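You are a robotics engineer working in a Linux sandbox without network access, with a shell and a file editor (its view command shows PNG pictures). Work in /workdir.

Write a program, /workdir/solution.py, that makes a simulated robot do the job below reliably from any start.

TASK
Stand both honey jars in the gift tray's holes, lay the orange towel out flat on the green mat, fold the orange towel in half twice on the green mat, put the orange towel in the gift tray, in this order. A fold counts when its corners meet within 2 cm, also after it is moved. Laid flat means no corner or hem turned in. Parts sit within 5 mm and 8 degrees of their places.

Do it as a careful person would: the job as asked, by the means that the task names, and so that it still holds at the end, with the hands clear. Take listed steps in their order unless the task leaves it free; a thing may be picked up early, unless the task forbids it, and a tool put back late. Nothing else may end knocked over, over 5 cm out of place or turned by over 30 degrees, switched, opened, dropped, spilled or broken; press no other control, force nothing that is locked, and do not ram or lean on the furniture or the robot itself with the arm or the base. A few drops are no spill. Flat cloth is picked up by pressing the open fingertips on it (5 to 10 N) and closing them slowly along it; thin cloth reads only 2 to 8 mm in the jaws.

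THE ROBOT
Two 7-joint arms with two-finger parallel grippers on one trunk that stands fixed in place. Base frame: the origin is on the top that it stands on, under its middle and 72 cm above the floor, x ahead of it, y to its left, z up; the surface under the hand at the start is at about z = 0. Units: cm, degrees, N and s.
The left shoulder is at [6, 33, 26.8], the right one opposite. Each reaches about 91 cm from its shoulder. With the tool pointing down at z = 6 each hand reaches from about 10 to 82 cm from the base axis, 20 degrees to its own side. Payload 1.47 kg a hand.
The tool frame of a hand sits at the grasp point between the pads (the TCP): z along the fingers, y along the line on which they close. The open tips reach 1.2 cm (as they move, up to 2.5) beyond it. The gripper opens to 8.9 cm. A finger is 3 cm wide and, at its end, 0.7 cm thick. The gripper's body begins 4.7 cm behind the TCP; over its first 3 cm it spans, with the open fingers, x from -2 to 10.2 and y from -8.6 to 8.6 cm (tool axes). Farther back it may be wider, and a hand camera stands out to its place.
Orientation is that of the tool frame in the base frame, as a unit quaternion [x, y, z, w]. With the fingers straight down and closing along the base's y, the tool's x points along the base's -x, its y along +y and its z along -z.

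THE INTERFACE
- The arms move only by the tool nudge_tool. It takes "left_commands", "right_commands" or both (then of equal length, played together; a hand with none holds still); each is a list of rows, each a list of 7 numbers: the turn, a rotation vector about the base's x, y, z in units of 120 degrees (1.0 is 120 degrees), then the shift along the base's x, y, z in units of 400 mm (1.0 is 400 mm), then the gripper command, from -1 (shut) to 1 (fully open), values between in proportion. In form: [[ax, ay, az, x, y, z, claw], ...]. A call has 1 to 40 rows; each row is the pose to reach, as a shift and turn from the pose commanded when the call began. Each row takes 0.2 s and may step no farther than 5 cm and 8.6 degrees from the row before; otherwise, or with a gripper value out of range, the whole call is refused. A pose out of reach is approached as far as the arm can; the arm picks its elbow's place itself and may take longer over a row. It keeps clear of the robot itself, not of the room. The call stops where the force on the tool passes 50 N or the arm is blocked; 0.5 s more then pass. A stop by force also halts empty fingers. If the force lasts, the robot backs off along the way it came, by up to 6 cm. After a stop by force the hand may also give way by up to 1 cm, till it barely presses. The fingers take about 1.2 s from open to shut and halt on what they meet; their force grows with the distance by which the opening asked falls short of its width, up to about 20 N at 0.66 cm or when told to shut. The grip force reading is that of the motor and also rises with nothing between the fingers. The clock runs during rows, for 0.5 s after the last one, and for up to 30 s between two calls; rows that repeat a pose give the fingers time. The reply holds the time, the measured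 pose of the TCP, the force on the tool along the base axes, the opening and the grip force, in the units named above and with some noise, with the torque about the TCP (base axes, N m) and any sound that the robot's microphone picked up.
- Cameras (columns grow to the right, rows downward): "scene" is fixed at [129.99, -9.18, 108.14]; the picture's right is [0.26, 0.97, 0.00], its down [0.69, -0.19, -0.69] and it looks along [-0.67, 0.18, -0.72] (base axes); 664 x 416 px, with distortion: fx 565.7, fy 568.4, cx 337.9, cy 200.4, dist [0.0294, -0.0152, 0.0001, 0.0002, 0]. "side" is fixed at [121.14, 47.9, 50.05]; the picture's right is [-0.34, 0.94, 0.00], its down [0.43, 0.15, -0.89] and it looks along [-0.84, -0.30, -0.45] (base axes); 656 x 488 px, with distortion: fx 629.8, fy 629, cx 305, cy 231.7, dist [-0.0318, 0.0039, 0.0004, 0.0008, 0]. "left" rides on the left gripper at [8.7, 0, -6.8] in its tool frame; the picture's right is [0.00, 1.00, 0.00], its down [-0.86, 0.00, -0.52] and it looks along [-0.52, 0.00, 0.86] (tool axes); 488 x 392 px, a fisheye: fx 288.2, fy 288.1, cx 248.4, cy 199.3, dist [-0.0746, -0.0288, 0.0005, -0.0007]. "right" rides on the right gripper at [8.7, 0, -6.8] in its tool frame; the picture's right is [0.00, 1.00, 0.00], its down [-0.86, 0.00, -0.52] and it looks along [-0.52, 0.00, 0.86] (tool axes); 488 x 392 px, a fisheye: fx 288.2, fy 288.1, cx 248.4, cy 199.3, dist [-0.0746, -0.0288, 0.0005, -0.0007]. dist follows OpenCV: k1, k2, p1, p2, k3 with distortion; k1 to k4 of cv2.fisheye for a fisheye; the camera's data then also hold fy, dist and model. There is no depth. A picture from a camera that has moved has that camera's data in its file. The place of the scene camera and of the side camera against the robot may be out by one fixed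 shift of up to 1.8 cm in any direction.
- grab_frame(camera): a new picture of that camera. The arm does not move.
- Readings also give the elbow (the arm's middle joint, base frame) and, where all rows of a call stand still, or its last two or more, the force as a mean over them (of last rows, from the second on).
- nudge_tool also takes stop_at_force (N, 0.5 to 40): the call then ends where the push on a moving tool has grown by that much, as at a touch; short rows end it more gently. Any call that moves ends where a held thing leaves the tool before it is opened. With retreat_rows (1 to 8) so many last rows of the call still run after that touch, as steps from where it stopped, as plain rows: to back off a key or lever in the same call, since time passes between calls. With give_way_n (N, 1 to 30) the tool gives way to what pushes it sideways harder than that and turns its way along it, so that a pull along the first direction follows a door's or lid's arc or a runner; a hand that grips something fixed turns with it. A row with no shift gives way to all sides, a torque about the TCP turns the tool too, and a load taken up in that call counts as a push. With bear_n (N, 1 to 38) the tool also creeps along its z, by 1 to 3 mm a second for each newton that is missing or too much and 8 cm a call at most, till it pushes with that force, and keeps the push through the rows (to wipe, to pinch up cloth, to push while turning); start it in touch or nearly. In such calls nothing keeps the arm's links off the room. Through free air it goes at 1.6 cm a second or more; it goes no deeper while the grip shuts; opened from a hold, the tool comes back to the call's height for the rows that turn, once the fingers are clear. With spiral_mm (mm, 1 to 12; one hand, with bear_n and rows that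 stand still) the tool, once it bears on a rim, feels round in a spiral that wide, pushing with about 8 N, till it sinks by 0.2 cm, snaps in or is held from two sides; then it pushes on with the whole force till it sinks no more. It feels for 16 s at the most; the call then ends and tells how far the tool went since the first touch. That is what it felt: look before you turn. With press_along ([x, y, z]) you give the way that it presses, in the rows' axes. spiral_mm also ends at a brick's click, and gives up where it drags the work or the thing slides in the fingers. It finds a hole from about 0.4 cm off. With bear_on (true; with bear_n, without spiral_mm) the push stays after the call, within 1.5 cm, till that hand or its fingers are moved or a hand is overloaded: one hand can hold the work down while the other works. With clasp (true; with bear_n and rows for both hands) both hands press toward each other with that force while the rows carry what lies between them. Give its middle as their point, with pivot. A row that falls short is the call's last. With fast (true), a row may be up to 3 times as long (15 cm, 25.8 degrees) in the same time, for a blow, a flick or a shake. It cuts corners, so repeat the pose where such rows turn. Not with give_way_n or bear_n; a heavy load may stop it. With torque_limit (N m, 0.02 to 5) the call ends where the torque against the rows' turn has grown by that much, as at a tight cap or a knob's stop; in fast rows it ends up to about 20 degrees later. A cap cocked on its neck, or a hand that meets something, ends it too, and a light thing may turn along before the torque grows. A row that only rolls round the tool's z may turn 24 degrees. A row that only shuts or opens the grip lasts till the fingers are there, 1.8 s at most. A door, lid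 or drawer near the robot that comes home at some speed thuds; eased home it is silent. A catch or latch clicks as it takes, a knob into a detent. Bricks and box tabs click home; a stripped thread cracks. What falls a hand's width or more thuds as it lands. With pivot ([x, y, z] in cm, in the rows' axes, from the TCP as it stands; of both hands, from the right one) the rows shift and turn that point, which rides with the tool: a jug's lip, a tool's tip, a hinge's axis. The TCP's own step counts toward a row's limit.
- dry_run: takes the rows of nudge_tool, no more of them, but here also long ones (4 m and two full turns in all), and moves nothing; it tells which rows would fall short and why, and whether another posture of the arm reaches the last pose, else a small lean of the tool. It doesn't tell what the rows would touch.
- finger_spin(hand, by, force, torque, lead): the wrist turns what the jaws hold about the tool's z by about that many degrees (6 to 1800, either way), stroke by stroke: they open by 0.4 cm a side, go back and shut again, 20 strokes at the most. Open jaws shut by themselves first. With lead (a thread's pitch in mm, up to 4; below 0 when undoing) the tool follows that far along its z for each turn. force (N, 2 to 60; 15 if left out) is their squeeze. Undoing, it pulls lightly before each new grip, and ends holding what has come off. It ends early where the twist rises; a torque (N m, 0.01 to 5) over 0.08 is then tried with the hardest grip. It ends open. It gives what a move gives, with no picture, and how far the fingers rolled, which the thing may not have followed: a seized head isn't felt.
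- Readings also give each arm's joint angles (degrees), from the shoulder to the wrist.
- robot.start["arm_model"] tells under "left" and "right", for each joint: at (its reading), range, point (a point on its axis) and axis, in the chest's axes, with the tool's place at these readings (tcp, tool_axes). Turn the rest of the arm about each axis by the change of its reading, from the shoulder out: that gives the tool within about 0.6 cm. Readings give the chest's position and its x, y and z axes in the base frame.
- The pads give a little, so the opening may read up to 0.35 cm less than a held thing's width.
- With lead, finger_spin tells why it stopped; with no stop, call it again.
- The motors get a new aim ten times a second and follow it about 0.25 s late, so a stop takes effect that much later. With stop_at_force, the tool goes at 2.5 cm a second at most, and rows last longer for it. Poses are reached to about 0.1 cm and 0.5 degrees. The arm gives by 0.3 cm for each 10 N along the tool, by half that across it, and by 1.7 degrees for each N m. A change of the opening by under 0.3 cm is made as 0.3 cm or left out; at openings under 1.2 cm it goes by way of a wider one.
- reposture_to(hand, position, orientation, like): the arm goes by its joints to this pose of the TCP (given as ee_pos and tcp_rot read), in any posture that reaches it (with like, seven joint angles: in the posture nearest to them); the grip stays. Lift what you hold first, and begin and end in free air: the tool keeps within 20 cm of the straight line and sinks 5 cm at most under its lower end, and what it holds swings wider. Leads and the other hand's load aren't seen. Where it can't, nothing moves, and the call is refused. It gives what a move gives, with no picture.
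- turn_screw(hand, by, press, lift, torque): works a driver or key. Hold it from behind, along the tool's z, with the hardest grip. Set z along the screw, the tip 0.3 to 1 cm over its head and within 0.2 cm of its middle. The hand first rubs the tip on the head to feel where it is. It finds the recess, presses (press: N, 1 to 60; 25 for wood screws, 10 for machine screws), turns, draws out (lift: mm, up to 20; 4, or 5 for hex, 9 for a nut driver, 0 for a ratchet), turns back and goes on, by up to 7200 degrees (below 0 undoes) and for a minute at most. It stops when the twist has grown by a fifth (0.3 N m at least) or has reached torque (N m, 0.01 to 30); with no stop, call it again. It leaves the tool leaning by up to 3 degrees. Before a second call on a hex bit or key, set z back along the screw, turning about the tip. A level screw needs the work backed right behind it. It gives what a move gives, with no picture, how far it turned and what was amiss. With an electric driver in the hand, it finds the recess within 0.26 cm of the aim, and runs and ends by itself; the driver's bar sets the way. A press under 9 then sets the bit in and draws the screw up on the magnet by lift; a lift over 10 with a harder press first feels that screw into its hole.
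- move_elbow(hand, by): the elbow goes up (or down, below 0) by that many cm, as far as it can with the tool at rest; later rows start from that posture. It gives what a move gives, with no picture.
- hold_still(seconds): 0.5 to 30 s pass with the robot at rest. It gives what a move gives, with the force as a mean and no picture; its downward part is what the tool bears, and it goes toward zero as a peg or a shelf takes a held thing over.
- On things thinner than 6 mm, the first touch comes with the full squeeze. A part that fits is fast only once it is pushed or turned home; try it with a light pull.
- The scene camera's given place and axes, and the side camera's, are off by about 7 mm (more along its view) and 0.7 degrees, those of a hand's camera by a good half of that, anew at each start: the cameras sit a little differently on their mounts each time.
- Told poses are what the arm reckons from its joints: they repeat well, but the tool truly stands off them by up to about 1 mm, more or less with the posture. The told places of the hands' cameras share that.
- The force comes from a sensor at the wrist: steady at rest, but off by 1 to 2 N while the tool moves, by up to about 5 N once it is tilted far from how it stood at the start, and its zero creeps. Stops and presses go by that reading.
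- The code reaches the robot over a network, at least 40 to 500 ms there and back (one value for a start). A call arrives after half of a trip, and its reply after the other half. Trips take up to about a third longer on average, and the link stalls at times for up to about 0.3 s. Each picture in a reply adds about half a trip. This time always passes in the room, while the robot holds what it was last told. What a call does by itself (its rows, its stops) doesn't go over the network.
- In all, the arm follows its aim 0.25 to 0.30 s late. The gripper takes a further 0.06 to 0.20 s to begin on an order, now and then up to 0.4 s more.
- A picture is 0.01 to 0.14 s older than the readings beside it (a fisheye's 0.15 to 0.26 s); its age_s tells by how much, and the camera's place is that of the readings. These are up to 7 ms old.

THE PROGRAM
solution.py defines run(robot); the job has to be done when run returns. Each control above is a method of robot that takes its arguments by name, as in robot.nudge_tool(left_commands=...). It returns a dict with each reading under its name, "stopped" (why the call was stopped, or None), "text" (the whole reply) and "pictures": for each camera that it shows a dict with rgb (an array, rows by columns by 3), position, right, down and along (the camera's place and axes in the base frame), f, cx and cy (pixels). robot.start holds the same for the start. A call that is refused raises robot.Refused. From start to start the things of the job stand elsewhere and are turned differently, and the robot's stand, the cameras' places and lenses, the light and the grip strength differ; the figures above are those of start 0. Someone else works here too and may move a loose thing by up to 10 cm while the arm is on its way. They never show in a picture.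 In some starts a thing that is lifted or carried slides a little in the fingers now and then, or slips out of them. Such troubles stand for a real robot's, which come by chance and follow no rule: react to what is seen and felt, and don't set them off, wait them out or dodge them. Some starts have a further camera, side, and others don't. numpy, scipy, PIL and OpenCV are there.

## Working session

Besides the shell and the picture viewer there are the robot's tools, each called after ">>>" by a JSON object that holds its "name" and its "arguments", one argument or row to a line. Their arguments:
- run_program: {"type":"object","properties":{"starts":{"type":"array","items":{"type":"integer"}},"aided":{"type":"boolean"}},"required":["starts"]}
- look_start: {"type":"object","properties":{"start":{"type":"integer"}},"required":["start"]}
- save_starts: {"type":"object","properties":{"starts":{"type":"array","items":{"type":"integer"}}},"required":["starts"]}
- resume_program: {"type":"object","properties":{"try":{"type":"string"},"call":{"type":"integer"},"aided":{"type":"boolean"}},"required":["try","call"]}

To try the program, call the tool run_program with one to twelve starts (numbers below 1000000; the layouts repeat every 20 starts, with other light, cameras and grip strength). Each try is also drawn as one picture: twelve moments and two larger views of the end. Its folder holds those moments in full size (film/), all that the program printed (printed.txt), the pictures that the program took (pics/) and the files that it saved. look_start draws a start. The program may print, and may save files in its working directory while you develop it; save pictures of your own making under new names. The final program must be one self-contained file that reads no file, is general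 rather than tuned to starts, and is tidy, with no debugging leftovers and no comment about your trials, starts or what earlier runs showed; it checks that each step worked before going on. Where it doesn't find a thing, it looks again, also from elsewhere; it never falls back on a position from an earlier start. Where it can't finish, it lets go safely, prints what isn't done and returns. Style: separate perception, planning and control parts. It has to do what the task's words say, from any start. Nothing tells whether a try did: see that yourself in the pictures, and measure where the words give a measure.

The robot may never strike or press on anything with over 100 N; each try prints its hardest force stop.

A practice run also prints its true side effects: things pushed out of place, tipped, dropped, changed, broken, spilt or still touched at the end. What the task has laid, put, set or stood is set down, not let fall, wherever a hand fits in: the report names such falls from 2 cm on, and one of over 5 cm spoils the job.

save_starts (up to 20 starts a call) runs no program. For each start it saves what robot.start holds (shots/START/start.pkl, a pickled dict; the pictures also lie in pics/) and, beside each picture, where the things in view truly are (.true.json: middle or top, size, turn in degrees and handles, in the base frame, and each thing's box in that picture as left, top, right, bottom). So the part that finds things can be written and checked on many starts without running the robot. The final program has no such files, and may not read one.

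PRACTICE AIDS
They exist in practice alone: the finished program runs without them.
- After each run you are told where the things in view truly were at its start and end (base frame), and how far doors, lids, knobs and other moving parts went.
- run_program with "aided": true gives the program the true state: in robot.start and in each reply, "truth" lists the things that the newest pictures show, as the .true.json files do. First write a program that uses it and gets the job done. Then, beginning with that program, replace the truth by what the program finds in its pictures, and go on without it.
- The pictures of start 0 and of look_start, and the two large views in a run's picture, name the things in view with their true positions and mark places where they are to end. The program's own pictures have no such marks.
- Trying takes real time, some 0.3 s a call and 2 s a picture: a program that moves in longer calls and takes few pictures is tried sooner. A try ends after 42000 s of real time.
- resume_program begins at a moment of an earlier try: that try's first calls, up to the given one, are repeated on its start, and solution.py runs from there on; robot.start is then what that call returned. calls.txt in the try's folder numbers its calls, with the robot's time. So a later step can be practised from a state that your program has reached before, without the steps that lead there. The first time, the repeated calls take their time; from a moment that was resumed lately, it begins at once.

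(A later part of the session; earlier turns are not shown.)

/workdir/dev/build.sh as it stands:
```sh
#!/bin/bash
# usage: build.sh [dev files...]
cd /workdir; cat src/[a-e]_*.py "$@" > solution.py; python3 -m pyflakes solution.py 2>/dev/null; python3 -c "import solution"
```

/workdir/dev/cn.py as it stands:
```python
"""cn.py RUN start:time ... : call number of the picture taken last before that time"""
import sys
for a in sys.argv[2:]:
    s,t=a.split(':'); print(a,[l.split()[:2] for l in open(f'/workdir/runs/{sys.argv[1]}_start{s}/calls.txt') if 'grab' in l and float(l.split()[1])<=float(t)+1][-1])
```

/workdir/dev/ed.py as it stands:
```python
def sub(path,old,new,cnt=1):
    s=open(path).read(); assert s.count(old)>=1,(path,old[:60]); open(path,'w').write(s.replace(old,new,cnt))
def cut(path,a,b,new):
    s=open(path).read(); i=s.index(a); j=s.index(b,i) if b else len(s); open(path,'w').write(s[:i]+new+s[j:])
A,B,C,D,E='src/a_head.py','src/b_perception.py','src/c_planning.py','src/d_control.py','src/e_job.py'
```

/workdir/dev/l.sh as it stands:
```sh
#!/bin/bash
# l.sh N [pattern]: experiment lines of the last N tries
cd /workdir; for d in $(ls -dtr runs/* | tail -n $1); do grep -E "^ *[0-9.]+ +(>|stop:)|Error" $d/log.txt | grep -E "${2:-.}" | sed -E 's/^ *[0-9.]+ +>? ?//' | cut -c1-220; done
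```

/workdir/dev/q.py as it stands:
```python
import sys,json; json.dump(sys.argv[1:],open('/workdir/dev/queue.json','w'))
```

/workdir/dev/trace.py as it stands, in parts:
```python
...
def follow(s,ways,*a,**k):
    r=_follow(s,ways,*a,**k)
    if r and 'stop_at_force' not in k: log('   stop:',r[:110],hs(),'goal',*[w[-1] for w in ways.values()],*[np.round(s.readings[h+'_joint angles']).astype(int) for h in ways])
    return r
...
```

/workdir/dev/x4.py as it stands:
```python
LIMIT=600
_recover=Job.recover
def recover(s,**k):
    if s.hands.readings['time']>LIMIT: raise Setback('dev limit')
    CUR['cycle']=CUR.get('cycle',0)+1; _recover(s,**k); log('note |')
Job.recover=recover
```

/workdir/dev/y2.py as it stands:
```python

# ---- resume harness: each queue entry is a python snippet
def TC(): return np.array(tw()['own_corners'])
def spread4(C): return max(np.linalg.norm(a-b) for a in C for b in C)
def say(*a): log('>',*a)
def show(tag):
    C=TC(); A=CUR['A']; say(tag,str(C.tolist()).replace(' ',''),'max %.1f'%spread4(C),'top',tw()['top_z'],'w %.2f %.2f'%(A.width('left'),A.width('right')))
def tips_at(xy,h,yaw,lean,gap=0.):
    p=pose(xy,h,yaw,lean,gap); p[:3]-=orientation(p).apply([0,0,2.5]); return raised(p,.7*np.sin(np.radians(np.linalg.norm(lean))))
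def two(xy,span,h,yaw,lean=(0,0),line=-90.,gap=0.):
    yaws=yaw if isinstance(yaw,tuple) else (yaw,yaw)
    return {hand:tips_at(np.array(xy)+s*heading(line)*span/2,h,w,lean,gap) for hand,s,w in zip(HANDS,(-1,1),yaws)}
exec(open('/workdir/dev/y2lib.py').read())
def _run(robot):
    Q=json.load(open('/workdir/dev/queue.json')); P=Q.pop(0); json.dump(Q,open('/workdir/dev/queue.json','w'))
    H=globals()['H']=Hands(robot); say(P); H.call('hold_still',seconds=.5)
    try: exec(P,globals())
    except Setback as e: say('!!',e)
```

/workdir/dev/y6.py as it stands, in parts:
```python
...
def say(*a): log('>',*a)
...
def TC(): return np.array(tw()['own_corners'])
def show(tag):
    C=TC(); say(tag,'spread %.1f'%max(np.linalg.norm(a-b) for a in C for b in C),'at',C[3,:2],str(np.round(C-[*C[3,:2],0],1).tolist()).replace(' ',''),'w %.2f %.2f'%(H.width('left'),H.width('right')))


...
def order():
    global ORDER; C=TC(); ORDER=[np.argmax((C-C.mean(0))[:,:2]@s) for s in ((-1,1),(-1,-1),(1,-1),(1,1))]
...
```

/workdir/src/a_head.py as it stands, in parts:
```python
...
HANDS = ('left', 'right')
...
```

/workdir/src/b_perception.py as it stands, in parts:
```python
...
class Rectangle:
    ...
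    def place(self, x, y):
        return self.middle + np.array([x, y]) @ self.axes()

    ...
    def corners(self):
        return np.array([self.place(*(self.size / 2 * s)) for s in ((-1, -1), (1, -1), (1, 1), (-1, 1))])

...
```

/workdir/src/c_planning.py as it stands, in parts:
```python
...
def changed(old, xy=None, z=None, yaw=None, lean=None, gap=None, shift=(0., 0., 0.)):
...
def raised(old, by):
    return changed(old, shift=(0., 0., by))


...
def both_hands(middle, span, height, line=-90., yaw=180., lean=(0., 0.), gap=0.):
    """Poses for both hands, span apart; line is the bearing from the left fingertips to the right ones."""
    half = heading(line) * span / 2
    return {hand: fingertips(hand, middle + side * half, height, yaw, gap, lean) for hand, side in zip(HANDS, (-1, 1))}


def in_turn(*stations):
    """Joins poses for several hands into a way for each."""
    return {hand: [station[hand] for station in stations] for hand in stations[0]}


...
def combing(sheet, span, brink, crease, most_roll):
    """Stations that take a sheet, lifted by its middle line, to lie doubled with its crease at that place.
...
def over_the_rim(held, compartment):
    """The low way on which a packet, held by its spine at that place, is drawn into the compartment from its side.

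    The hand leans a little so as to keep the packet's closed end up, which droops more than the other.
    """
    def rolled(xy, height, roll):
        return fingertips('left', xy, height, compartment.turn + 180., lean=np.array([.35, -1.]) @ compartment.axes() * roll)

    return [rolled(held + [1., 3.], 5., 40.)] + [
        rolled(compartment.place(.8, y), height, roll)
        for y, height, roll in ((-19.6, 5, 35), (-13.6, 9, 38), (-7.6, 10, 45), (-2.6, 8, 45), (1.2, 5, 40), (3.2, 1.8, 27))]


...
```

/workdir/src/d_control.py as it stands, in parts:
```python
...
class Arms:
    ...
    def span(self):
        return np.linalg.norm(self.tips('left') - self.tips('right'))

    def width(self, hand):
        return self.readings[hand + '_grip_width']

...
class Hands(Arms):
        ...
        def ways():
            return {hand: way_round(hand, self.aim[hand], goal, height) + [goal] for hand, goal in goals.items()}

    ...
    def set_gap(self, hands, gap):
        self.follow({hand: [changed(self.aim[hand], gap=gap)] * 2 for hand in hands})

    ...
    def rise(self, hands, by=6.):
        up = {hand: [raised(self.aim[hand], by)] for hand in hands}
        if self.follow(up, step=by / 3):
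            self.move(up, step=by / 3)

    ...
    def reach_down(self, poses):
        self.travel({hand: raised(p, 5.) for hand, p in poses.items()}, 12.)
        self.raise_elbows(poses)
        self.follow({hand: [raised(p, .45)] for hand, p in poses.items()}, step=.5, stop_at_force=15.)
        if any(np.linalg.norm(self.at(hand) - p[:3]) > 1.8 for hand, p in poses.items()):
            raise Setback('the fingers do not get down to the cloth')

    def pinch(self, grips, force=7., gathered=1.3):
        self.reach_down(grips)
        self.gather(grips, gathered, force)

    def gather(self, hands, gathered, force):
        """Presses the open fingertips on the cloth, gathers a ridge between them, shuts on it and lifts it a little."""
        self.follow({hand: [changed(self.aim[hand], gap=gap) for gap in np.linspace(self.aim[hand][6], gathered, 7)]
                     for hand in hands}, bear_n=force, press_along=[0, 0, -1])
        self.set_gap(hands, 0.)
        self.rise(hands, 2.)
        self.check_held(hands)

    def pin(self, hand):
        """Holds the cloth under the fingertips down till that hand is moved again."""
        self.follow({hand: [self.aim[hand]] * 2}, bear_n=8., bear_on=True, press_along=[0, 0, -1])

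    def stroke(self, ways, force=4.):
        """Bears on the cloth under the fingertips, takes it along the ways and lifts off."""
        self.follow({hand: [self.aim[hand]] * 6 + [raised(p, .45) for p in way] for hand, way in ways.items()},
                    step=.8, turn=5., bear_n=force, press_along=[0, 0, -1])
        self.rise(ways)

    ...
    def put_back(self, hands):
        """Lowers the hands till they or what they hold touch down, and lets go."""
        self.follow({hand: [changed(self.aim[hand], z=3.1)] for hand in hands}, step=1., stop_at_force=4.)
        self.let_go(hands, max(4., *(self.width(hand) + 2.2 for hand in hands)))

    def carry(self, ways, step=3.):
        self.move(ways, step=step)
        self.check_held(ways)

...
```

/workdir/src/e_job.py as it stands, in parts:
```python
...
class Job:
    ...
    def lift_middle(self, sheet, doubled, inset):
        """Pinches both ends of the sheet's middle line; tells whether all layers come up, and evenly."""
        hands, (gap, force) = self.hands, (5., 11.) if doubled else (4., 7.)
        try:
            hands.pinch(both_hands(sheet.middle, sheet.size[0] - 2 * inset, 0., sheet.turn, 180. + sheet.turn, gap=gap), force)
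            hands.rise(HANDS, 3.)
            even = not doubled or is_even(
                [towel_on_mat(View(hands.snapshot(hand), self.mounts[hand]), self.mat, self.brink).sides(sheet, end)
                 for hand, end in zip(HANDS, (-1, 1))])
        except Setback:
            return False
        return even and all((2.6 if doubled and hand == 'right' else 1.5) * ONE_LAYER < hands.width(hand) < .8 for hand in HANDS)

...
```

```bash
cd /workdir && grep -n "bear_n" dev/base0.py dev/y2lib.py dev/y2.py dev/y1.py dev/y5.py | cut -c1-330; sed -n '164,171p' runs/107_start131/calls.txt; python3 dev/cn.py 102 128:415 132:649 120:875; python3 dev/f2.py 102; cat dev/f2.py
```

```text
dev/base0.py:65:        s.move({h:(None,None,0) for h in goals},n=7,bear_n=F)
dev/base0.py:71:        s.move({h:(None,None,w) for h in goals},n=2,bear_n=F); s.st('touch')
dev/base0.py:72:        s.move({h:(None,None,0) for h in goals},n=6,bear_n=F); s.st('pinched')
dev/base0.py:91:    b.play({h:[(P[h]+np.r_[np.array(g[2])*(1-x/w),0],g[1],x) for x in ws] for h,g in goals.items()},bear_n=F); b.st('pinched %.1f'%(b.last['time']-t0))
dev/base0.py:101:    b.play({h:[(P[h]+np.r_[np.array(g[2])*(1-x/w),0],g[1],x) for x in ws] for h,g in goals.items()},bear_n=F,**kw); b.st('pinched %.1f'%(b.last['time']-t0))
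dev/base0.py:117:    b.play({h:[(P[h]+np.r_[np.array(g[2])*t,0],g[1],g[3]+(1.4-g[3])*t) for t in np.linspace(0,1,5)] for h,g in goals.items()},bear_n=F,**kw)
dev/base0.py:140:    b.play({h:[(P+np.r_[inward*(share-.5)*(w-x),0],R,x) for x in ws]},bear_n=F)
dev/base0.py:151:    b.play({h:[(P[h],tool(g[1]),x) for x in [g[2]]+list(np.linspace(g[2],1.3,n+1)[1:])] for h,g in goals.items()},bear_n=F)
dev/base0.py:160:    b.play({h:[(P[h],tool(g[1]),x) for x in [W]+list(np.linspace(W,w1,n+1)[1:])] for h,g in goals.items()},bear_n=F); b.st(' gathered')
dev/base0.py:166:    b.play({h:[(P[h],tool(g[1]),x) for x in [g[2]]+list(np.linspace(g[2],w1,n+1)[1:])] for h,g in goals.items()},bear_n=F)
dev/y2lib.py:9:        H.follow({h:[changed(H.aim[h],gap=g) for g in np.linspace(a,b,rows+1)[1:]] for h in HANDS},bear_n=force)
dev/y2lib.py:36:    H.follow(in_turn(dict(H.aim),*[st(k,.3) for k in np.linspace(0,1,10)[1:]]),step=1.,bear_n=3.)
dev/y2lib.py:47:    H.follow({'right':[changed(H.aim['right'],gap=g) for g in np.linspace(rgap,1.3,6)]},bear_n=force)
dev/y2lib.py:52:        H.follow({'left':[changed(H.aim['left'],gap=g) for g in np.linspace(a,b,rows+1)[1:]]},bear_n=force)
dev/y2lib.py:66:        H.follow({'left':[H.aim['left']]+[changed(H.aim['left'],gap=g-by*s,shift=(dx*s,0,0)) for s in (.25,.5,.75,1)]},bear_n=F,press_along=[0,0,-1])
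dev/y2lib.py:69:        H.follow({'left':[changed(H.aim['left'],gap=g-by+(by+.3)*s,shift=(-dx*s,0,0)) for s in (.33,.66,1)]},bear_n=min(F,6),press_along=[0,0,-1])
dev/y2lib.py:81:    H.follow({'left':[H.aim['left']]*6,'right':[changed(H.aim['right'],gap=g) for g in np.linspace(rgap,1.3,6)]},bear_n=force)
dev/y2lib.py:86:        H.follow({'left':[changed(H.aim['left'],gap=g) for g in np.linspace(a,b,4)[1:]]},bear_n=force)
dev/y2lib.py:103:        H.follow({h:[changed(H.aim[h],gap=g) for g in np.linspace(a,b,2+int((a-b)/.6))] for h in HANDS},bear_n=F); note(b)
dev/y2lib.py:114:    H.follow(in_turn(dict(H.aim),*[st(k,.3) for k in np.linspace(0,1,10)[1:]]),step=1.5,bear_n=3.)
dev/y2lib.py:129:        H.follow({'left':[H.aim['left'],(H.aim['left']+on_finger(s-d,.5,r,g))/2,on_finger(s-d,.5,r,g)]},turn=4.,bear_n=force,press_along=[0,0,-1])
dev/y2lib.py:145:    H.follow(in_turn(dict(H.aim),*[st(k,.3) for k in np.linspace(0,1,10)[1:]]),step=1.5,bear_n=3.)
dev/y2lib.py:153:    H.follow(in_turn({'left':H.aim['left']},*[st(k,.3) for k in np.linspace(0,1,10)]),step=1.5,turn=5.,bear_n=force)
dev/y1.py:41:    H.follow({h:[H.aim[h]]+[fingertips(h,Rectangle(packet.middle+(place.middle-packet.middle)*k,90.*k,0).place(*s),.3,90.+90*k) for k in np.linspace(0,1,10)[1:]] for h,s in spots.items()},step=1.,bear_n=3.)
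dev/y5.py:22:    H.reach_down({'right':p}); a=H.aim['right']; k=dict(bear_n=force,press_along=[0,0,-1])
dev/y5.py:29:    a=H.aim['right']; H.follow({'right':[changed(a,gap=g,shift=-f*d) for g,f in zip(np.linspace(1.8,gap+.3,5),np.linspace(0,1,5))]},bear_n=6.,press_along=[0,0,-1])
164 421.9 s nudge_tool
165 426.4 s nudge_tool
166 426.5 s grab_frame
167 431.8 s nudge_tool
168 434.5 s nudge_tool
169 438.5 s nudge_tool
170 444.4 s nudge_tool
171 445.9 s nudge_tool
128:415 ['150', '414.6']
132:649 ['260', '648.1']
120:875 ['360', '874.9']
120 409 ok w 0.36 0.52 inset [1.4 1.7] off [ 0.4 -0.3] width [30.9 31.5] gather [4.8 4.3] lift [8.3 7.7]
120 894 -- w 0.24 1.12 inset [1.4 1.5] off [ 0.7 -0.3] width [30.8 31.4] gather [4.4 4.4] lift [6.7 6.4]
120 936 ok w 0.24 0.40 inset [2.  1.8] off [ 0.6 -0.3] width [30.7 31.2] gather [5.  4.3] lift [8.2 7.3]
121 363 ok w 0.28 0.44 inset [1.1 1.6] off [ 0.2 -0.4] width [30.8 31.4] gather [5. 4.] lift [8.3 7.2]
123 532 ok w 0.47 0.43 inset [1.2 1.5] off [ 0.5 -0.4] width [31.1 31.6] gather [5.3 4.6] lift [9.  8.2]
125 644 ok w 0.41 0.48 inset [0.8 1.5] off [ 0.8 -0.5] width [30.7 31.5] gather [4.9 4. ] lift [8.3 7.3]
128 435 -- w 0.51 0.29 inset [1.1 1.4] off [-0.4 -0.1] width [31.  31.2] gather [3.5 3.2] lift [5.8 5.2]
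128 497 -- w 0.47 0.25 inset [1.4 1.6] off [-0.1  0.2] width [31.  31.2] gather [3.8 3.6] lift [6.1 5.9]
128 559 -- w 0.40 0.29 inset [1.9 2.1] off [-0.2  0.1] width [31.2 31.2] gather [3.6 3.2] lift [6.  5.3]
129 862 ok w 0.51 0.51 inset [1.5 1.4] off [ 0.1 -0.3] width [30.6 31.5] gather [4.5 4.3] lift [7.8 7.6]
131 402 ok w 0.29 0.43 inset [1.  1.5] off [ 0.3 -0.3] width [30.6 31.6] gather [5.1 4. ] lift [8.5 7.5]
131 920 ok w 0.43 0.65 inset [1.4 1.4] off [ 0.1 -0.1] width [31.2 31.5] gather [3.6 3.6] lift [6.6 6.5]
132 666 -- w 0.49 0.23 inset [0.5 1.1] off [0.3 0.1] width [29.8 31.4] gather [3.5 3.4] lift [6.2 5. ]
132 719 -- w 0.40 0.29 inset [0.8 1.3] off [ 0.1 -0. ] width [29.7 31.4] gather [3.2 2.6] lift [5.2 3.6]
132 769 ok w 0.43 0.40 inset [1.7 2. ] off [0.4 0.1] width [28.9 31.4] gather [5.3 4.3] lift [9.1 7.8]
134 386 ok w 0.20 0.47 inset [1.2 1.3] off [ 0.3 -0.6] width [31.2 31.3] gather [4.8 4.1] lift [8.1 7.7]
"""f2.py RUN... : pinches of the second fold"""
import sys,glob,json,numpy as np
np.set_printoptions(precision=1,suppress=True,linewidth=200)
for run in sys.argv[1:]:
  for f in sorted(glob.glob(f'/workdir/runs/{run}_start*/data.jsonl')):
    R=[json.loads(l) for l in open(f)]; top=None
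    for i,r in enumerate(R):
        if r['tag']=='spread': top=[0,1] if r['C'][0][1]>r['C'][2][1] else [2,3]
        if r['tag']!='lift' or R[i-1]['tag']!='sides': continue
        p=next(q for q in R[i::-1] if q['tag']=='rect'); g=next(q for q in R[i::-1] if q['tag']=='gather'); L=[top,[j for j in range(4) if j not in top]]
        P,G,U=(np.array(q['C']) for q in (p,g,r)); tip=np.array(g['tips']['right'])
        w=lambda C:np.array([np.ptp(C[l,1]) for l in L])
        print(f.split('start')[1][:3],int(r['t']),'ok' if r['ok'] else '--','w %.2f %.2f'%tuple(r['w'].values()),'inset',np.array([P[l,0].mean()-tip[0] for l in L]),'off',np.array([tip[1]-P[l,1].mean() for l in L]),'width',w(P),'gather',w(P)-w(G),'lift',w(P)-w(U))
```

```bash
cd /workdir && cat >> dev/y6.py <<'EOF'
def pinch2(R,gap=5.,force=11.,dwell=8,inset=1.6,to=1.3,rows=7,off=0.,finish=True):
    order(); P=TC()[ORDER]; w=lambda C:np.array([C[0,1]-C[1,1],C[3,1]-C[2,1]])
    C=TC(); top=sorted(([0,1],[2,3]),key=lambda l:-C[l,2].sum()); W=lambda:np.array([np.ptp(TC()[l,1]) for l in top]); W0=W()
    H.reach_down(both_hands(R.middle+[0,off],R.size[0]-2*inset,0.,R.turn,180.+R.turn,gap=gap))
    H.follow({h:[H.aim[h]]*dwell+[changed(H.aim[h],gap=g) for g in np.linspace(gap,to,rows)] for h in HANDS},bear_n=force,press_along=[0,0,-1]); g=W0-W()
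    H.set_gap(HANDS,0.); H.rise(HANDS,2.); g2=W0-W(); H.rise(HANDS,3.)
    say('gap %.1f F%d dwell %d inset %.1f off %.1f:'%(gap,force,dwell,inset,off),'w %.2f %.2f'%(H.width('left'),H.width('right')),g,g2,W0-W())
    if finish and min(W0-W())>6.2:
        size=np.array([R.size[1]/2,R.size[0]]); crease=np.array([min(J.brink-4.,56.)-size[0],max(J.mat.corners()[:,1].min()+size[1]/2+2.5,0.)])
        H.carry(in_turn(*combing(R,H.span(),J.brink,crease,35)),step=2.2); show('laid')
    H.put_back(HANDS)
EOF
dev/build.sh dev/trace.py dev/y6.py; R="restore('102_start131');R=F1();"; python3 dev/q.py "${R}pinch2(R)" "${R}pinch2(R,5.6)" "${R}pinch2(R,5.,6.)" "${R}pinch2(R,5.6,dwell=0)"
```

```text
(no output)
```

>>> {"name": "resume_program", "arguments": {
  "try": "107_start131",
  "call": 166,
  "aided": true
}}

```text
start 131: the program ran to its end; ended at 458 s after 12 calls; force stops 0; side effects: none; picture: runs/109_start131/film.png
truly, at the start (base frame, cm): little honey jar middle [34.2, 24.0, 3.8], turned 64.0 degrees; little honey jar middle [38.9, 32.5, 3.8], turned 115.0 degrees; orange towel middle [44.5, -17.0, 2.1], its own corners [[33.7, -26.2, 0.6], [35.3, -17.8, 0.1], [56.4, -11.7, 0.7], [40.2, -21.2, 5.6]], 20% lying open; green mat top [35.0, 15.5, 0.0], turned 90.0 degrees; gift tray top [42.5, 53.0, 0.5], turned 90.0 degrees; gift tray middle [39.0, 53.0, 1.8], turned 90.0 degrees
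truly, at the end (base frame, cm): little honey jar middle [24.8, 46.1, 4.3], turned 116.0 degrees; little honey jar middle [24.8, 60.0, 4.3], turned 156.0 degrees; orange towel middle [44.2, 7.8, 0.5], its own corners [[55.0, -5.3, 1.1], [53.8, 22.0, 0.4], [53.5, 22.6, 0.1], [54.4, -6.3, 0.8]], 45% lying open; green mat top [35.0, 15.5, 0.0], turned 90.0 degrees; gift tray top [42.5, 53.0, 0.5], turned 90.0 degrees; hive board middle [23.5, 7.0, -30.9], turned 90.0 degrees
```

>>> {"name": "resume_program", "arguments": {
  "try": "107_start131",
  "call": 166,
  "aided": true
}}

```text
start 131: the program ran to its end; ended at 465 s after 14 calls; force stops 0; side effects: none; picture: runs/110_start131/film.png
truly, at the start (base frame, cm): little honey jar middle [34.2, 24.0, 3.8], turned 64.0 degrees; little honey jar middle [38.9, 32.5, 3.8], turned 115.0 degrees; orange towel middle [44.5, -17.0, 2.1], its own corners [[33.7, -26.2, 0.6], [35.3, -17.8, 0.1], [56.4, -11.7, 0.7], [40.2, -21.2, 5.6]], 20% lying open; green mat top [35.0, 15.5, 0.0], turned 90.0 degrees; gift tray top [42.5, 53.0, 0.5], turned 90.0 degrees; gift tray middle [39.0, 53.0, 1.8], turned 90.0 degrees
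truly, at the end (base frame, cm): little honey jar middle [24.8, 46.1, 4.3], turned 116.0 degrees; little honey jar middle [24.8, 60.0, 4.3], turned 156.0 degrees; orange towel middle [46.6, 3.1, 0.4], its own corners [[54.0, -7.2, 0.1], [54.0, -7.6, 1.1], [54.7, -7.3, 0.9], [54.3, -7.4, 0.3]], 26% lying open; green mat top [35.0, 15.5, 0.0], turned 90.0 degrees; gift tray top [42.5, 53.0, 0.5], turned 90.0 degrees; gift tray middle [39.0, 53.0, 1.8], turned 90.0 degrees; hive board middle [23.5, 7.0, -30.9], turned 90.0 degrees
```

>>> {"name": "resume_program", "arguments": {
  "try": "107_start131",
  "call": 166,
  "aided": true
}}

```text
start 131: the program ran to its end; ended at 458 s after 12 calls; force stops 0; side effects: none; picture: runs/111_start131/film.png
truly, at the start (base frame, cm): little honey jar middle [34.2, 24.0, 3.8], turned 64.0 degrees; little honey jar middle [38.9, 32.5, 3.8], turned 115.0 degrees; orange towel middle [44.5, -17.0, 2.1], its own corners [[33.7, -26.2, 0.6], [35.3, -17.8, 0.1], [56.4, -11.7, 0.7], [40.2, -21.2, 5.6]], 20% lying open; green mat top [35.0, 15.5, 0.0], turned 90.0 degrees; gift tray top [42.5, 53.0, 0.5], turned 90.0 degrees; gift tray middle [39.0, 53.0, 1.8], turned 90.0 degrees
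truly, at the end (base frame, cm): little honey jar middle [24.8, 46.1, 4.3], turned 116.0 degrees; little honey jar middle [24.8, 60.0, 4.3], turned 156.0 degrees; orange towel middle [44.2, 8.1, 0.5], its own corners [[54.7, -4.6, 1.3], [54.3, 21.5, 0.3], [53.9, 22.2, 0.1], [54.4, -5.2, 0.6]], 42% lying open; green mat top [35.0, 15.5, 0.0], turned 90.0 degrees; gift tray top [42.5, 53.0, 0.5], turned 90.0 degrees; hive board middle [23.5, 7.0, -30.9], turned 90.0 degrees
```

>>> {"name": "resume_program", "arguments": {
  "try": "107_start131",
  "call": 166,
  "aided": true
}}

```text
start 131: the program ran to its end; ended at 468 s after 14 calls; force stops 0; side effects: none; picture: runs/112_start131/film.png
truly, at the start (base frame, cm): little honey jar middle [34.2, 24.0, 3.8], turned 64.0 degrees; little honey jar middle [38.9, 32.5, 3.8], turned 115.0 degrees; orange towel middle [44.5, -17.0, 2.1], its own corners [[33.7, -26.2, 0.6], [35.3, -17.8, 0.1], [56.4, -11.7, 0.7], [40.2, -21.2, 5.6]], 20% lying open; green mat top [35.0, 15.5, 0.0], turned 90.0 degrees; gift tray top [42.5, 53.0, 0.5], turned 90.0 degrees; gift tray middle [39.0, 53.0, 1.8], turned 90.0 degrees
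truly, at the end (base frame, cm): little honey jar middle [24.8, 46.1, 4.3], turned 116.0 degrees; little honey jar middle [24.8, 60.0, 4.3], turned 156.0 degrees; orange towel middle [46.3, 2.7, 0.4], its own corners [[53.9, -7.4, 0.1], [52.2, -8.9, 1.0], [54.3, -7.7, 1.4], [54.1, -7.6, 0.3]], 26% lying open; green mat top [35.0, 15.5, 0.0], turned 90.0 degrees; gift tray top [42.5, 53.0, 0.5], turned 90.0 degrees; gift tray middle [39.0, 53.0, 1.8], turned 90.0 degrees; hive board middle [23.5, 7.0, -30.9], turned 90.0 degrees
```

```bash
cd /workdir && dev/l.sh 4
```

```text
gap 5.0 F11 dwell 8 inset 1.6 off 0.0: w 0.50 0.25 [3.8 3.7] [3.9 3.6] [6.3 4.8]
gap 5.6 F11 dwell 8 inset 1.6 off 0.0: w 0.40 0.47 [3.4 3.4] [3.8 3.7] [6.9 6.9]
laid spread 1.2 at [54.3 -7.4] [[-0.3,0.2,0.1],[-0.3,-0.2,1.2],[0.3,0.1,0.9],[0.0,0.0,0.3]] w 0.40 0.47
gap 5.0 F6 dwell 8 inset 1.6 off 0.0: w 0.47 0.29 [3.8 3.2] [3.5 3. ] [6.3 5.1]
gap 5.6 F11 dwell 0 inset 1.6 off 0.0: w 0.43 0.50 [3.9 3.8] [5.  4.1] [8.3 7.5]
laid spread 2.6 at [53.9 -7.6] [[-0.1,0.2,0.1],[-1.9,-1.3,0.9],[0.3,-0.1,1.4],[0.0,0.0,0.3]] w 0.43 0.43
```

```bash
cd /workdir && python3 - <<'EOF'
exec(open('dev/ed.py').read())
sub(D,'''        self.follow({hand: [changed(self.aim[hand], gap=gap) for gap in np.linspace(self.aim[hand][6], gathered, 7)]
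                     for hand in hands}, bear_n=force, press_along=[0, 0, -1])
''','''        self.bear({hand: [changed(self.aim[hand], gap=gap) for gap in np.linspace(self.aim[hand][6], gathered, 7)]
                   for hand in hands}, force)
''')
sub(D,'''    def pinch(self,''','''    def bear(self, ways, force, **options):
        """Lets the fingertips' push on the cloth build up, and keeps it along the ways."""
        self.follow({hand: [self.aim[hand]] * 8 + way for hand, way in ways.items()},
                    step=.8, turn=5., bear_n=force, press_along=[0, 0, -1], **options)

    def pinch(self,''')
sub(D,'''        self.follow({hand: [self.aim[hand]] * 2}, bear_n=8., bear_on=True, press_along=[0, 0, -1])''','''        self.bear({hand: []}, 8., bear_on=True)''')
sub(D,'''        self.follow({hand: [self.aim[hand]] * 6 + [raised(p, .45) for p in way] for hand, way in ways.items()},
                    step=.8, turn=5., bear_n=force, press_along=[0, 0, -1])
''','''        self.bear({hand: [raised(p, .45) for p in way] for hand, way in ways.items()}, force)
''')
EOF
grep -n "bear_n" src/*.py
```

```text
src/d_control.py:75:            if stopped or 'bear_n' in options or any(self.is_off(hand) for hand in part):
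src/d_control.py:78:                return stopped or (None if 'bear_n' in options else 'fell short')
src/d_control.py:190:            self.follow({hand: [self.aim[hand]] * 3}, bear_n=8., spiral_mm=5., press_along=[0, 0, -1])
src/d_control.py:204:                    step=.8, turn=5., bear_n=force, press_along=[0, 0, -1], **options)
```

```bash
cd /workdir && python3 - <<'EOF'
exec(open('dev/ed.py').read())
sub(E,"(5., 11.) if doubled","(5.6, 11.) if doubled")
EOF
dev/build.sh dev/trace.py dev/y6.py; python3 dev/q.py "begin();watch_pack('');say(tw()['centre'],CP.middle)"
```

```text
(no output)
```

>>> {"name": "resume_program", "arguments": {
  "try": "102_start120",
  "call": 214,
  "aided": true
}}

```text
start 120: the program ran to its end; ended at 568 s after 21 calls; force stops 0; side effects: none; picture: runs/113_start120/film.png
truly, at the start (base frame, cm): little honey jar middle [42.1, 20.3, 3.8], turned 66.0 degrees; little honey jar middle [42.7, 30.6, 3.8], turned 115.0 degrees; orange towel middle [49.5, -22.0, 2.1], its own corners [[38.7, -31.2, 0.6], [40.2, -22.8, 0.1], [61.4, -16.7, 0.7], [45.2, -26.2, 5.6]], 20% lying open; green mat top [40.0, 10.5, 0.0], turned 90.0 degrees; gift tray top [47.5, 48.0, 0.5], turned 90.0 degrees; gift tray middle [44.0, 48.0, 1.8], turned 90.0 degrees
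truly, at the end (base frame, cm): little honey jar middle [29.9, 40.8, 4.3], turned 90.0 degrees; little honey jar middle [30.0, 54.8, 4.3], turned -153.0 degrees; orange towel middle [47.2, 48.2, 0.9], its own corners [[36.0, 42.4, 0.6], [36.0, 43.5, 1.3], [35.8, 42.1, 2.0], [36.0, 42.1, 1.1]], 26% lying open; green mat top [40.0, 10.5, 0.0], turned 90.0 degrees; gift tray top [47.5, 48.0, 0.5], turned 90.0 degrees; gift tray middle [44.0, 48.0, 1.8], turned 90.0 degrees
```

```bash
cd /workdir && dev/l.sh 1; grep gather runs/113*/log.txt | cut -c1-200; grep gather runs/105*/log.txt | cut -c1-200
```

```text
begin spread 1.6 at [29.5 -5.8] [[-0.3,0.3,0.2],[-0.8,1.2,0.7],[-0.1,-0.1,1.3],[0.0,0.0,0.5]] w 8.88 8.88
result R([47.4 48.1] -8.8 [20.8 16. ] 1.7) flaw 0.8 spread 1.6 at [36.  42.1] [[0.0,0.3,0.6],[0.0,1.4,1.3],[-0.2,0.0,2.0],[0.0,0.0,1.1]] w 8.88 3.96
[47.2, 48.2, 0.9] [47.1 48. ]
 535.4  gather  l[31.0,51.1,28.1] w8.88 r[45.8,9.0,4.7] w0.64 C[[30.3,-2.9,0.3],[30.1,-1.8,0.8],[30.5,-3.3,1.5],[30.5,-3.3,0.6]] o0.23 top3.8 d[1.2,1.7,0.9,0.5,1.3,1.6] m[40.7,3.7]
 533.2  gather  l[31.0,51.1,28.1] w8.88 r[45.7,8.9,4.6] w0.64 C[[30.2,-2.6,0.3],[29.9,-1.6,0.8],[30.3,-3.0,1.5],[30.4,-3.0,0.5]] o0.23 top3.8 d[1.2,1.6,1.0,0.5,1.3,1.5]
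```

```bash
cd /workdir && python3 - <<'EOF'
exec(open('dev/ed.py').read())
sub(C,"compartment.turn + 180., lean","compartment.turn + 187., lean")
sub(C,"compartment.place(.8, y)","compartment.place(.1, y)")
EOF
dev/build.sh dev/trace.py dev/x4.py; df -h /workdir | tail -1; du -sh keep runs
```

```text
/dev/vda        252G  3.6G   78G   5% /
200M	keep
1.7G	runs
```

>>> {"name": "run_program", "arguments": {
  "starts": [140,141,143,144,146,147,149,150,151,154,157,158],
  "aided": true
}}

```text
start 140: the program ran to its end; ended at 726 s after 258 calls; force stops 0; side effects: none; picture: runs/114_start140/film.png
truly, at the start (base frame, cm): little honey jar middle [42.1, 20.3, 3.8], turned 66.0 degrees; little honey jar middle [42.7, 30.6, 3.8], turned 115.0 degrees; orange towel middle [49.5, -22.0, 2.1], its own corners [[38.7, -31.2, 0.6], [40.2, -22.8, 0.1], [61.4, -16.7, 0.7], [45.2, -26.2, 5.6]], 20% lying open; green mat top [40.0, 10.5, 0.0], turned 90.0 degrees; gift tray top [47.5, 48.0, 0.5], turned 90.0 degrees; gift tray middle [44.0, 48.0, 1.8], turned 90.0 degrees
truly, at the end (base frame, cm): little honey jar middle [29.8, 55.1, 4.3], turned 114.0 degrees; little honey jar middle [29.8, 41.2, 4.3], turned 144.0 degrees; orange towel middle [47.0, 46.5, 0.8], its own corners [[37.2, 38.7, 0.6], [37.4, 38.4, 1.6], [37.2, 38.0, 1.3], [37.0, 38.2, 0.9]], 26% lying open; green mat top [40.0, 10.5, 0.0], turned 90.0 degrees; gift tray top [47.5, 48.0, 0.5], turned 90.0 degrees; gift tray middle [44.0, 48.0, 1.8], turned 90.0 degrees

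start 141: the program ran to its end; ended at 797 s after 278 calls; force stops 0; side effects: none; picture: runs/114_start141/film.png
truly, at the start (base frame, cm): little honey jar middle [32.7, 19.0, 3.8], turned 65.0 degrees; little honey jar middle [39.1, 28.3, 3.8], turned 114.0 degrees; orange towel middle [44.5, -22.0, 2.1], its own corners [[33.7, -31.2, 0.6], [35.2, -22.8, 0.1], [56.4, -16.7, 0.7], [40.2, -26.2, 5.6]], 20% lying open; green mat top [35.0, 10.5, 0.0], turned 90.0 degrees; gift tray top [42.5, 48.0, 0.5], turned 90.0 degrees; gift tray middle [39.0, 48.0, 1.8], turned 90.0 degrees
truly, at the end (base frame, cm): little honey jar middle [24.8, 40.8, 4.3], turned 115.0 degrees; little honey jar middle [24.9, 54.9, 4.3], turned 154.0 degrees; orange towel middle [32.9, 3.3, 1.1], its own corners [[48.7, 0.0, 2.2], [32.2, -8.2, 0.9], [33.4, 0.8, 2.3], [36.5, -0.5, 1.1]], 26% lying open; green mat top [35.0, 10.5, 0.0], turned 90.0 degrees; gift tray top [42.5, 48.0, 0.5], turned 90.0 degrees; gift tray middle [39.0, 48.0, 1.8], turned 90.0 degrees
Not done, because dev limit: lay the towel flat, fold it twice and put it in the tray

start 143: the program ran to its end; ended at 677 s after 241 calls; force stops 0; side effects: none; picture: runs/114_start143/film.png
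truly, at the start (base frame, cm): little honey jar middle [41.7, 14.4, 3.8], turned 93.0 degrees; little honey jar middle [40.9, 25.3, 3.8], turned 125.0 degrees; orange towel middle [49.5, -27.0, 2.1], its own corners [[38.7, -36.2, 0.6], [40.2, -27.8, 0.1], [61.4, -21.7, 0.7], [45.2, -31.2, 5.6]], 20% lying open; green mat top [40.0, 5.5, 0.0], turned 90.0 degrees; gift tray top [47.5, 43.0, 0.5], turned 90.0 degrees; gift tray middle [44.0, 43.0, 1.8], turned 90.0 degrees
truly, at the end (base frame, cm): little honey jar middle [29.9, 50.2, 4.3], turned 171.0 degrees; little honey jar middle [29.9, 36.1, 4.3], turned 143.0 degrees; orange towel middle [47.3, 41.4, 0.8], its own corners [[37.5, 33.3, 0.6], [37.7, 32.9, 1.6], [37.9, 32.7, 1.5], [37.8, 32.7, 1.0]], 26% lying open; green mat top [40.0, 5.5, 0.0], turned 90.0 degrees; gift tray top [47.5, 43.0, 0.5], turned 90.0 degrees; gift tray middle [44.0, 43.0, 1.8], turned 90.0 degrees

start 144: the program ran to its end; ended at 667 s after 253 calls; force stops 0; side effects: none; picture: runs/114_start144/film.png
truly, at the start (base frame, cm): little honey jar middle [43.4, 16.3, 3.8], turned 70.0 degrees; little honey jar middle [38.8, 24.9, 3.8], turned 79.0 degrees; orange towel middle [49.5, -27.0, 2.1], its own corners [[38.7, -36.2, 0.6], [40.3, -27.8, 0.1], [61.4, -21.7, 0.7], [45.3, -31.1, 5.6]], 20% lying open; green mat top [40.0, 5.5, 0.0], turned 90.0 degrees; gift tray top [47.4, 43.0, 0.5], turned 90.0 degrees; gift tray middle [44.0, 43.0, 1.8], turned 90.0 degrees
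truly, at the end (base frame, cm): little honey jar middle [30.0, 36.1, 4.3], turned 102.0 degrees; little honey jar middle [29.8, 50.0, 4.3], turned 128.0 degrees; orange towel middle [47.9, 42.0, 1.3], its own corners [[37.9, 34.2, 0.8], [38.0, 34.4, 0.7], [38.2, 34.6, 0.6], [38.0, 34.6, 1.3]], 23% lying open; green mat top [40.0, 5.5, 0.0], turned 90.0 degrees; gift tray top [47.5, 43.0, 0.5], turned 90.0 degrees; gift tray middle [44.0, 43.0, 1.8], turned 90.0 degrees

start 146: the program ran to its end; ended at 1206 s after 426 calls; force stops 0; side effects: none; picture: runs/114_start146/film.png
truly, at the start (base frame, cm): little honey jar middle [44.8, 14.9, 3.8], turned 98.0 degrees; little honey jar middle [43.4, 23.6, 3.8], turned 61.0 degrees; orange towel middle [49.5, -27.0, 2.1], its own corners [[38.7, -36.2, 0.6], [40.3, -27.8, 0.1], [61.4, -21.7, 0.7], [45.3, -31.1, 5.6]], 20% lying open; green mat top [40.0, 5.5, 0.0], turned 90.0 degrees; gift tray top [47.4, 43.0, 0.5], turned 90.0 degrees; gift tray middle [44.0, 43.0, 1.8], turned 90.0 degrees
truly, at the end (base frame, cm): little honey jar middle [29.8, 50.0, 4.3], turned 171.0 degrees; little honey jar middle [29.8, 36.0, 4.3], turned 82.0 degrees; orange towel middle [46.9, 41.9, 0.9], its own corners [[37.3, 33.1, 0.7], [37.8, 33.2, 1.7], [37.0, 33.9, 1.7], [37.3, 33.6, 0.6]], 26% lying open; green mat top [40.0, 5.5, 0.0], turned 90.0 degrees; gift tray top [47.5, 43.0, 0.5], turned 90.0 degrees; gift tray middle [44.0, 43.0, 1.8], turned 90.0 degrees

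start 147: the program ran to its end; ended at 747 s after 238 calls; force stops 0; side effects: none; picture: runs/114_start147/film.png
truly, at the start (base frame, cm): little honey jar middle [20.7, 20.6, 3.8], turned 114.0 degrees; little honey jar middle [23.7, 31.7, 3.8], turned 69.0 degrees; orange towel middle [29.5, -17.0, 2.1], its own corners [[18.7, -26.2, 0.6], [20.3, -17.8, 0.1], [41.4, -11.7, 0.7], [25.3, -21.1, 5.6]], 20% lying open; green mat top [20.0, 15.5, 0.0], turned 90.0 degrees; gift tray top [27.4, 53.0, 0.5], turned 90.0 degrees; gift tray middle [24.0, 53.0, 1.8], turned 90.0 degrees
truly, at the end (base frame, cm): little honey jar middle [10.0, 60.0, 4.3], turned -125.0 degrees; little honey jar middle [9.7, 46.0, 4.3], turned 132.0 degrees; orange towel middle [27.7, 15.4, 0.2], its own corners [[10.7, -4.7, 0.1], [41.1, -7.4, 0.1], [45.0, 35.5, 0.2], [16.8, 34.0, 0.1]], 97% lying open; green mat top [20.0, 15.5, 0.0], turned 90.0 degrees; gift tray top [27.5, 53.0, 0.5], turned 90.0 degrees; gift tray middle [24.0, 53.0, 1.8], turned 90.0 degrees
Not done, because dev limit: lay the towel flat, fold it twice and put it in the tray

start 149: the program ran to its end; ended at 669 s after 226 calls; force stops 0; side effects: none; picture: runs/114_start149/film.png
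truly, at the start (base frame, cm): little honey jar middle [31.9, 21.9, 3.8], turned 71.0 degrees; little honey jar middle [35.3, 31.6, 3.8], turned 54.0 degrees; orange towel middle [39.5, -17.0, 2.1], its own corners [[28.7, -26.2, 0.6], [30.3, -17.8, 0.1], [51.4, -11.7, 0.7], [35.2, -21.2, 5.6]], 20% lying open; green mat top [30.0, 15.5, 0.0], turned 90.0 degrees; gift tray top [37.5, 53.0, 0.5], turned 90.0 degrees; gift tray middle [34.0, 53.0, 1.8], turned 90.0 degrees
truly, at the end (base frame, cm): little honey jar middle [19.7, 60.1, 4.3], turned 157.0 degrees; little honey jar middle [19.6, 46.0, 4.3], turned 70.0 degrees; orange towel middle [38.3, 7.2, 0.5], its own corners [[49.2, -5.5, 1.0], [48.9, 19.3, 0.1], [47.8, 21.1, 0.3], [49.5, -5.1, 0.2]], 43% lying open; green mat top [30.0, 15.5, 0.0], turned 90.0 degrees; gift tray top [37.5, 53.0, 0.5], turned 90.0 degrees; gift tray middle [34.0, 53.0, 1.8], turned 90.0 degrees
Not done, because dev limit: lay the towel flat, fold it twice and put it in the tray

start 150: the program ran to its end; ended at 723 s after 262 calls; force stops 0; side effects: none; picture: runs/114_start150/film.png
truly, at the start (base frame, cm): little honey jar middle [35.6, 19.3, 3.8], turned 72.0 degrees; little honey jar middle [34.8, 32.1, 3.8], turned 77.0 degrees; orange towel middle [44.5, -22.0, 2.1], its own corners [[33.7, -31.2, 0.6], [35.2, -22.8, 0.1], [56.4, -16.7, 0.7], [40.2, -26.2, 5.6]], 20% lying open; green mat top [35.0, 10.5, 0.0], turned 90.0 degrees; gift tray top [42.5, 48.0, 0.5], turned 90.0 degrees; gift tray middle [39.0, 48.0, 1.8], turned 90.0 degrees
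truly, at the end (base frame, cm): little honey jar middle [24.7, 41.1, 4.3], turned 123.0 degrees; little honey jar middle [24.8, 55.0, 4.3], turned 130.0 degrees; orange towel middle [42.4, 47.6, 0.9], its own corners [[32.2, 40.2, 0.6], [32.1, 40.2, 1.6], [32.2, 39.8, 0.9], [32.1, 40.0, 0.8]], 26% lying open; green mat top [35.0, 10.5, 0.0], turned 90.0 degrees; gift tray top [42.5, 48.0, 0.5], turned 90.0 degrees; gift tray middle [39.0, 48.0, 1.8], turned 90.0 degrees

start 151: the program ran to its end; ended at 646 s after 244 calls; force stops 0; side effects: none; picture: runs/114_start151/film.png
truly, at the start (base frame, cm): little honey jar middle [34.2, 24.0, 3.8], turned 64.0 degrees; little honey jar middle [38.9, 32.5, 3.8], turned 115.0 degrees; orange towel middle [44.5, -17.0, 2.1], its own corners [[33.7, -26.2, 0.6], [35.3, -17.8, 0.1], [56.4, -11.7, 0.7], [40.2, -21.2, 5.6]], 20% lying open; green mat top [35.0, 15.5, 0.0], turned 90.0 degrees; gift tray top [42.5, 53.0, 0.5], turned 90.0 degrees; gift tray middle [39.0, 53.0, 1.8], turned 90.0 degrees
truly, at the end (base frame, cm): little honey jar middle [24.8, 46.0, 4.3], turned 103.0 degrees; little honey jar middle [24.8, 59.9, 4.3], turned 156.0 degrees; orange towel middle [43.1, 52.1, 0.9], its own corners [[33.3, 44.2, 0.6], [33.6, 44.0, 1.5], [33.6, 43.5, 1.0], [33.4, 43.9, 0.9]], 26% lying open; green mat top [35.0, 15.5, 0.0], turned 90.0 degrees; gift tray top [42.5, 53.0, 0.5], turned 90.0 degrees; gift tray middle [39.0, 53.0, 1.8], turned 90.0 degrees

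start 154: the program ran to its end; ended at 627 s after 224 calls; force stops 0; side effects: none; picture: runs/114_start154/film.png
truly, at the start (base frame, cm): little honey jar middle [32.8, 25.5, 3.8], turned 64.0 degrees; little honey jar middle [39.9, 36.0, 3.8], turned 54.0 degrees; orange towel middle [44.5, -17.0, 2.1], its own corners [[33.7, -26.2, 0.6], [35.3, -17.8, 0.1], [56.4, -11.7, 0.7], [40.3, -21.1, 5.6]], 20% lying open; green mat top [35.0, 15.5, 0.0], turned 90.0 degrees; gift tray top [42.4, 53.0, 0.5], turned 90.0 degrees; gift tray middle [39.0, 53.0, 1.8], turned 90.0 degrees
truly, at the end (base frame, cm): little honey jar middle [24.9, 45.9, 4.3], turned 114.0 degrees; little honey jar middle [24.9, 59.9, 4.3], turned 103.0 degrees; orange towel middle [42.6, 52.1, 1.1], its own corners [[32.8, 44.6, 0.6], [32.3, 45.0, 1.3], [32.7, 44.4, 1.0], [32.5, 44.3, 0.8]], 25% lying open; green mat top [35.0, 15.5, 0.0], turned 90.0 degrees; gift tray top [42.5, 53.0, 0.5], turned 90.0 degrees; gift tray middle [39.0, 53.0, 1.8], turned 90.0 degrees

start 157: the program ran to its end; ended at 607 s after 211 calls; force stops 0; side effects: none; picture: runs/114_start157/film.png
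truly, at the start (base frame, cm): little honey jar middle [18.4, 22.1, 3.8], turned 60.0 degrees; little honey jar middle [24.8, 31.5, 3.8], turned 77.0 degrees; orange towel middle [29.5, -17.0, 2.1], its own corners [[18.7, -26.2, 0.6], [20.3, -17.8, 0.1], [41.4, -11.7, 0.7], [25.2, -21.2, 5.6]], 20% lying open; green mat top [20.0, 15.5, 0.0], turned 90.0 degrees; gift tray top [27.5, 53.0, 0.5], turned 90.0 degrees; gift tray middle [24.0, 53.0, 1.8], turned 90.0 degrees
truly, at the end (base frame, cm): little honey jar middle [9.7, 59.9, 4.3], turned -177.0 degrees; little honey jar middle [9.6, 46.0, 4.3], turned 155.0 degrees; orange towel middle [26.8, 15.0, 0.3], its own corners [[44.7, 35.2, 0.4], [16.2, 35.6, 0.1], [12.4, -4.5, 0.1], [38.8, -7.8, 0.1]], 91% lying open; green mat top [20.0, 15.5, 0.0], turned 90.0 degrees; gift tray top [27.5, 53.0, 0.5], turned 90.0 degrees; gift tray middle [24.0, 53.0, 1.8], turned 90.0 degrees
Not done, because dev limit: lay the towel flat, fold it twice and put it in the tray

start 158: the program ran to its end; ended at 694 s after 248 calls; force stops 0; side effects: none; picture: runs/114_start158/film.png
truly, at the start (base frame, cm): little honey jar middle [32.9, 20.7, 3.8], turned 115.0 degrees; little honey jar middle [33.3, 29.1, 3.8], turned 80.0 degrees; orange towel middle [44.5, -22.0, 2.1], its own corners [[33.7, -31.2, 0.6], [35.2, -22.8, 0.1], [56.4, -16.7, 0.7], [40.2, -26.2, 5.6]], 20% lying open; green mat top [35.0, 10.5, 0.0], turned 90.0 degrees; gift tray top [42.5, 48.0, 0.5], turned 90.0 degrees; gift tray middle [39.0, 48.0, 1.8], turned 90.0 degrees
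truly, at the end (base frame, cm): little honey jar middle [24.9, 41.0, 4.3], turned 159.0 degrees; little honey jar middle [24.9, 55.0, 4.3], turned -176.0 degrees; orange towel middle [43.2, 45.7, 0.9], its own corners [[34.1, 37.7, 1.8], [34.1, 37.9, 0.6], [33.9, 37.8, 0.9], [34.2, 37.7, 1.1]], 26% lying open; green mat top [35.0, 10.5, 0.0], turned 90.0 degrees; gift tray top [42.5, 48.0, 0.5], turned 90.0 degrees; gift tray middle [39.0, 48.0, 1.8], turned 90.0 degrees
Not done, because dev limit: lay the towel flat, fold it twice and put it in the tray
```

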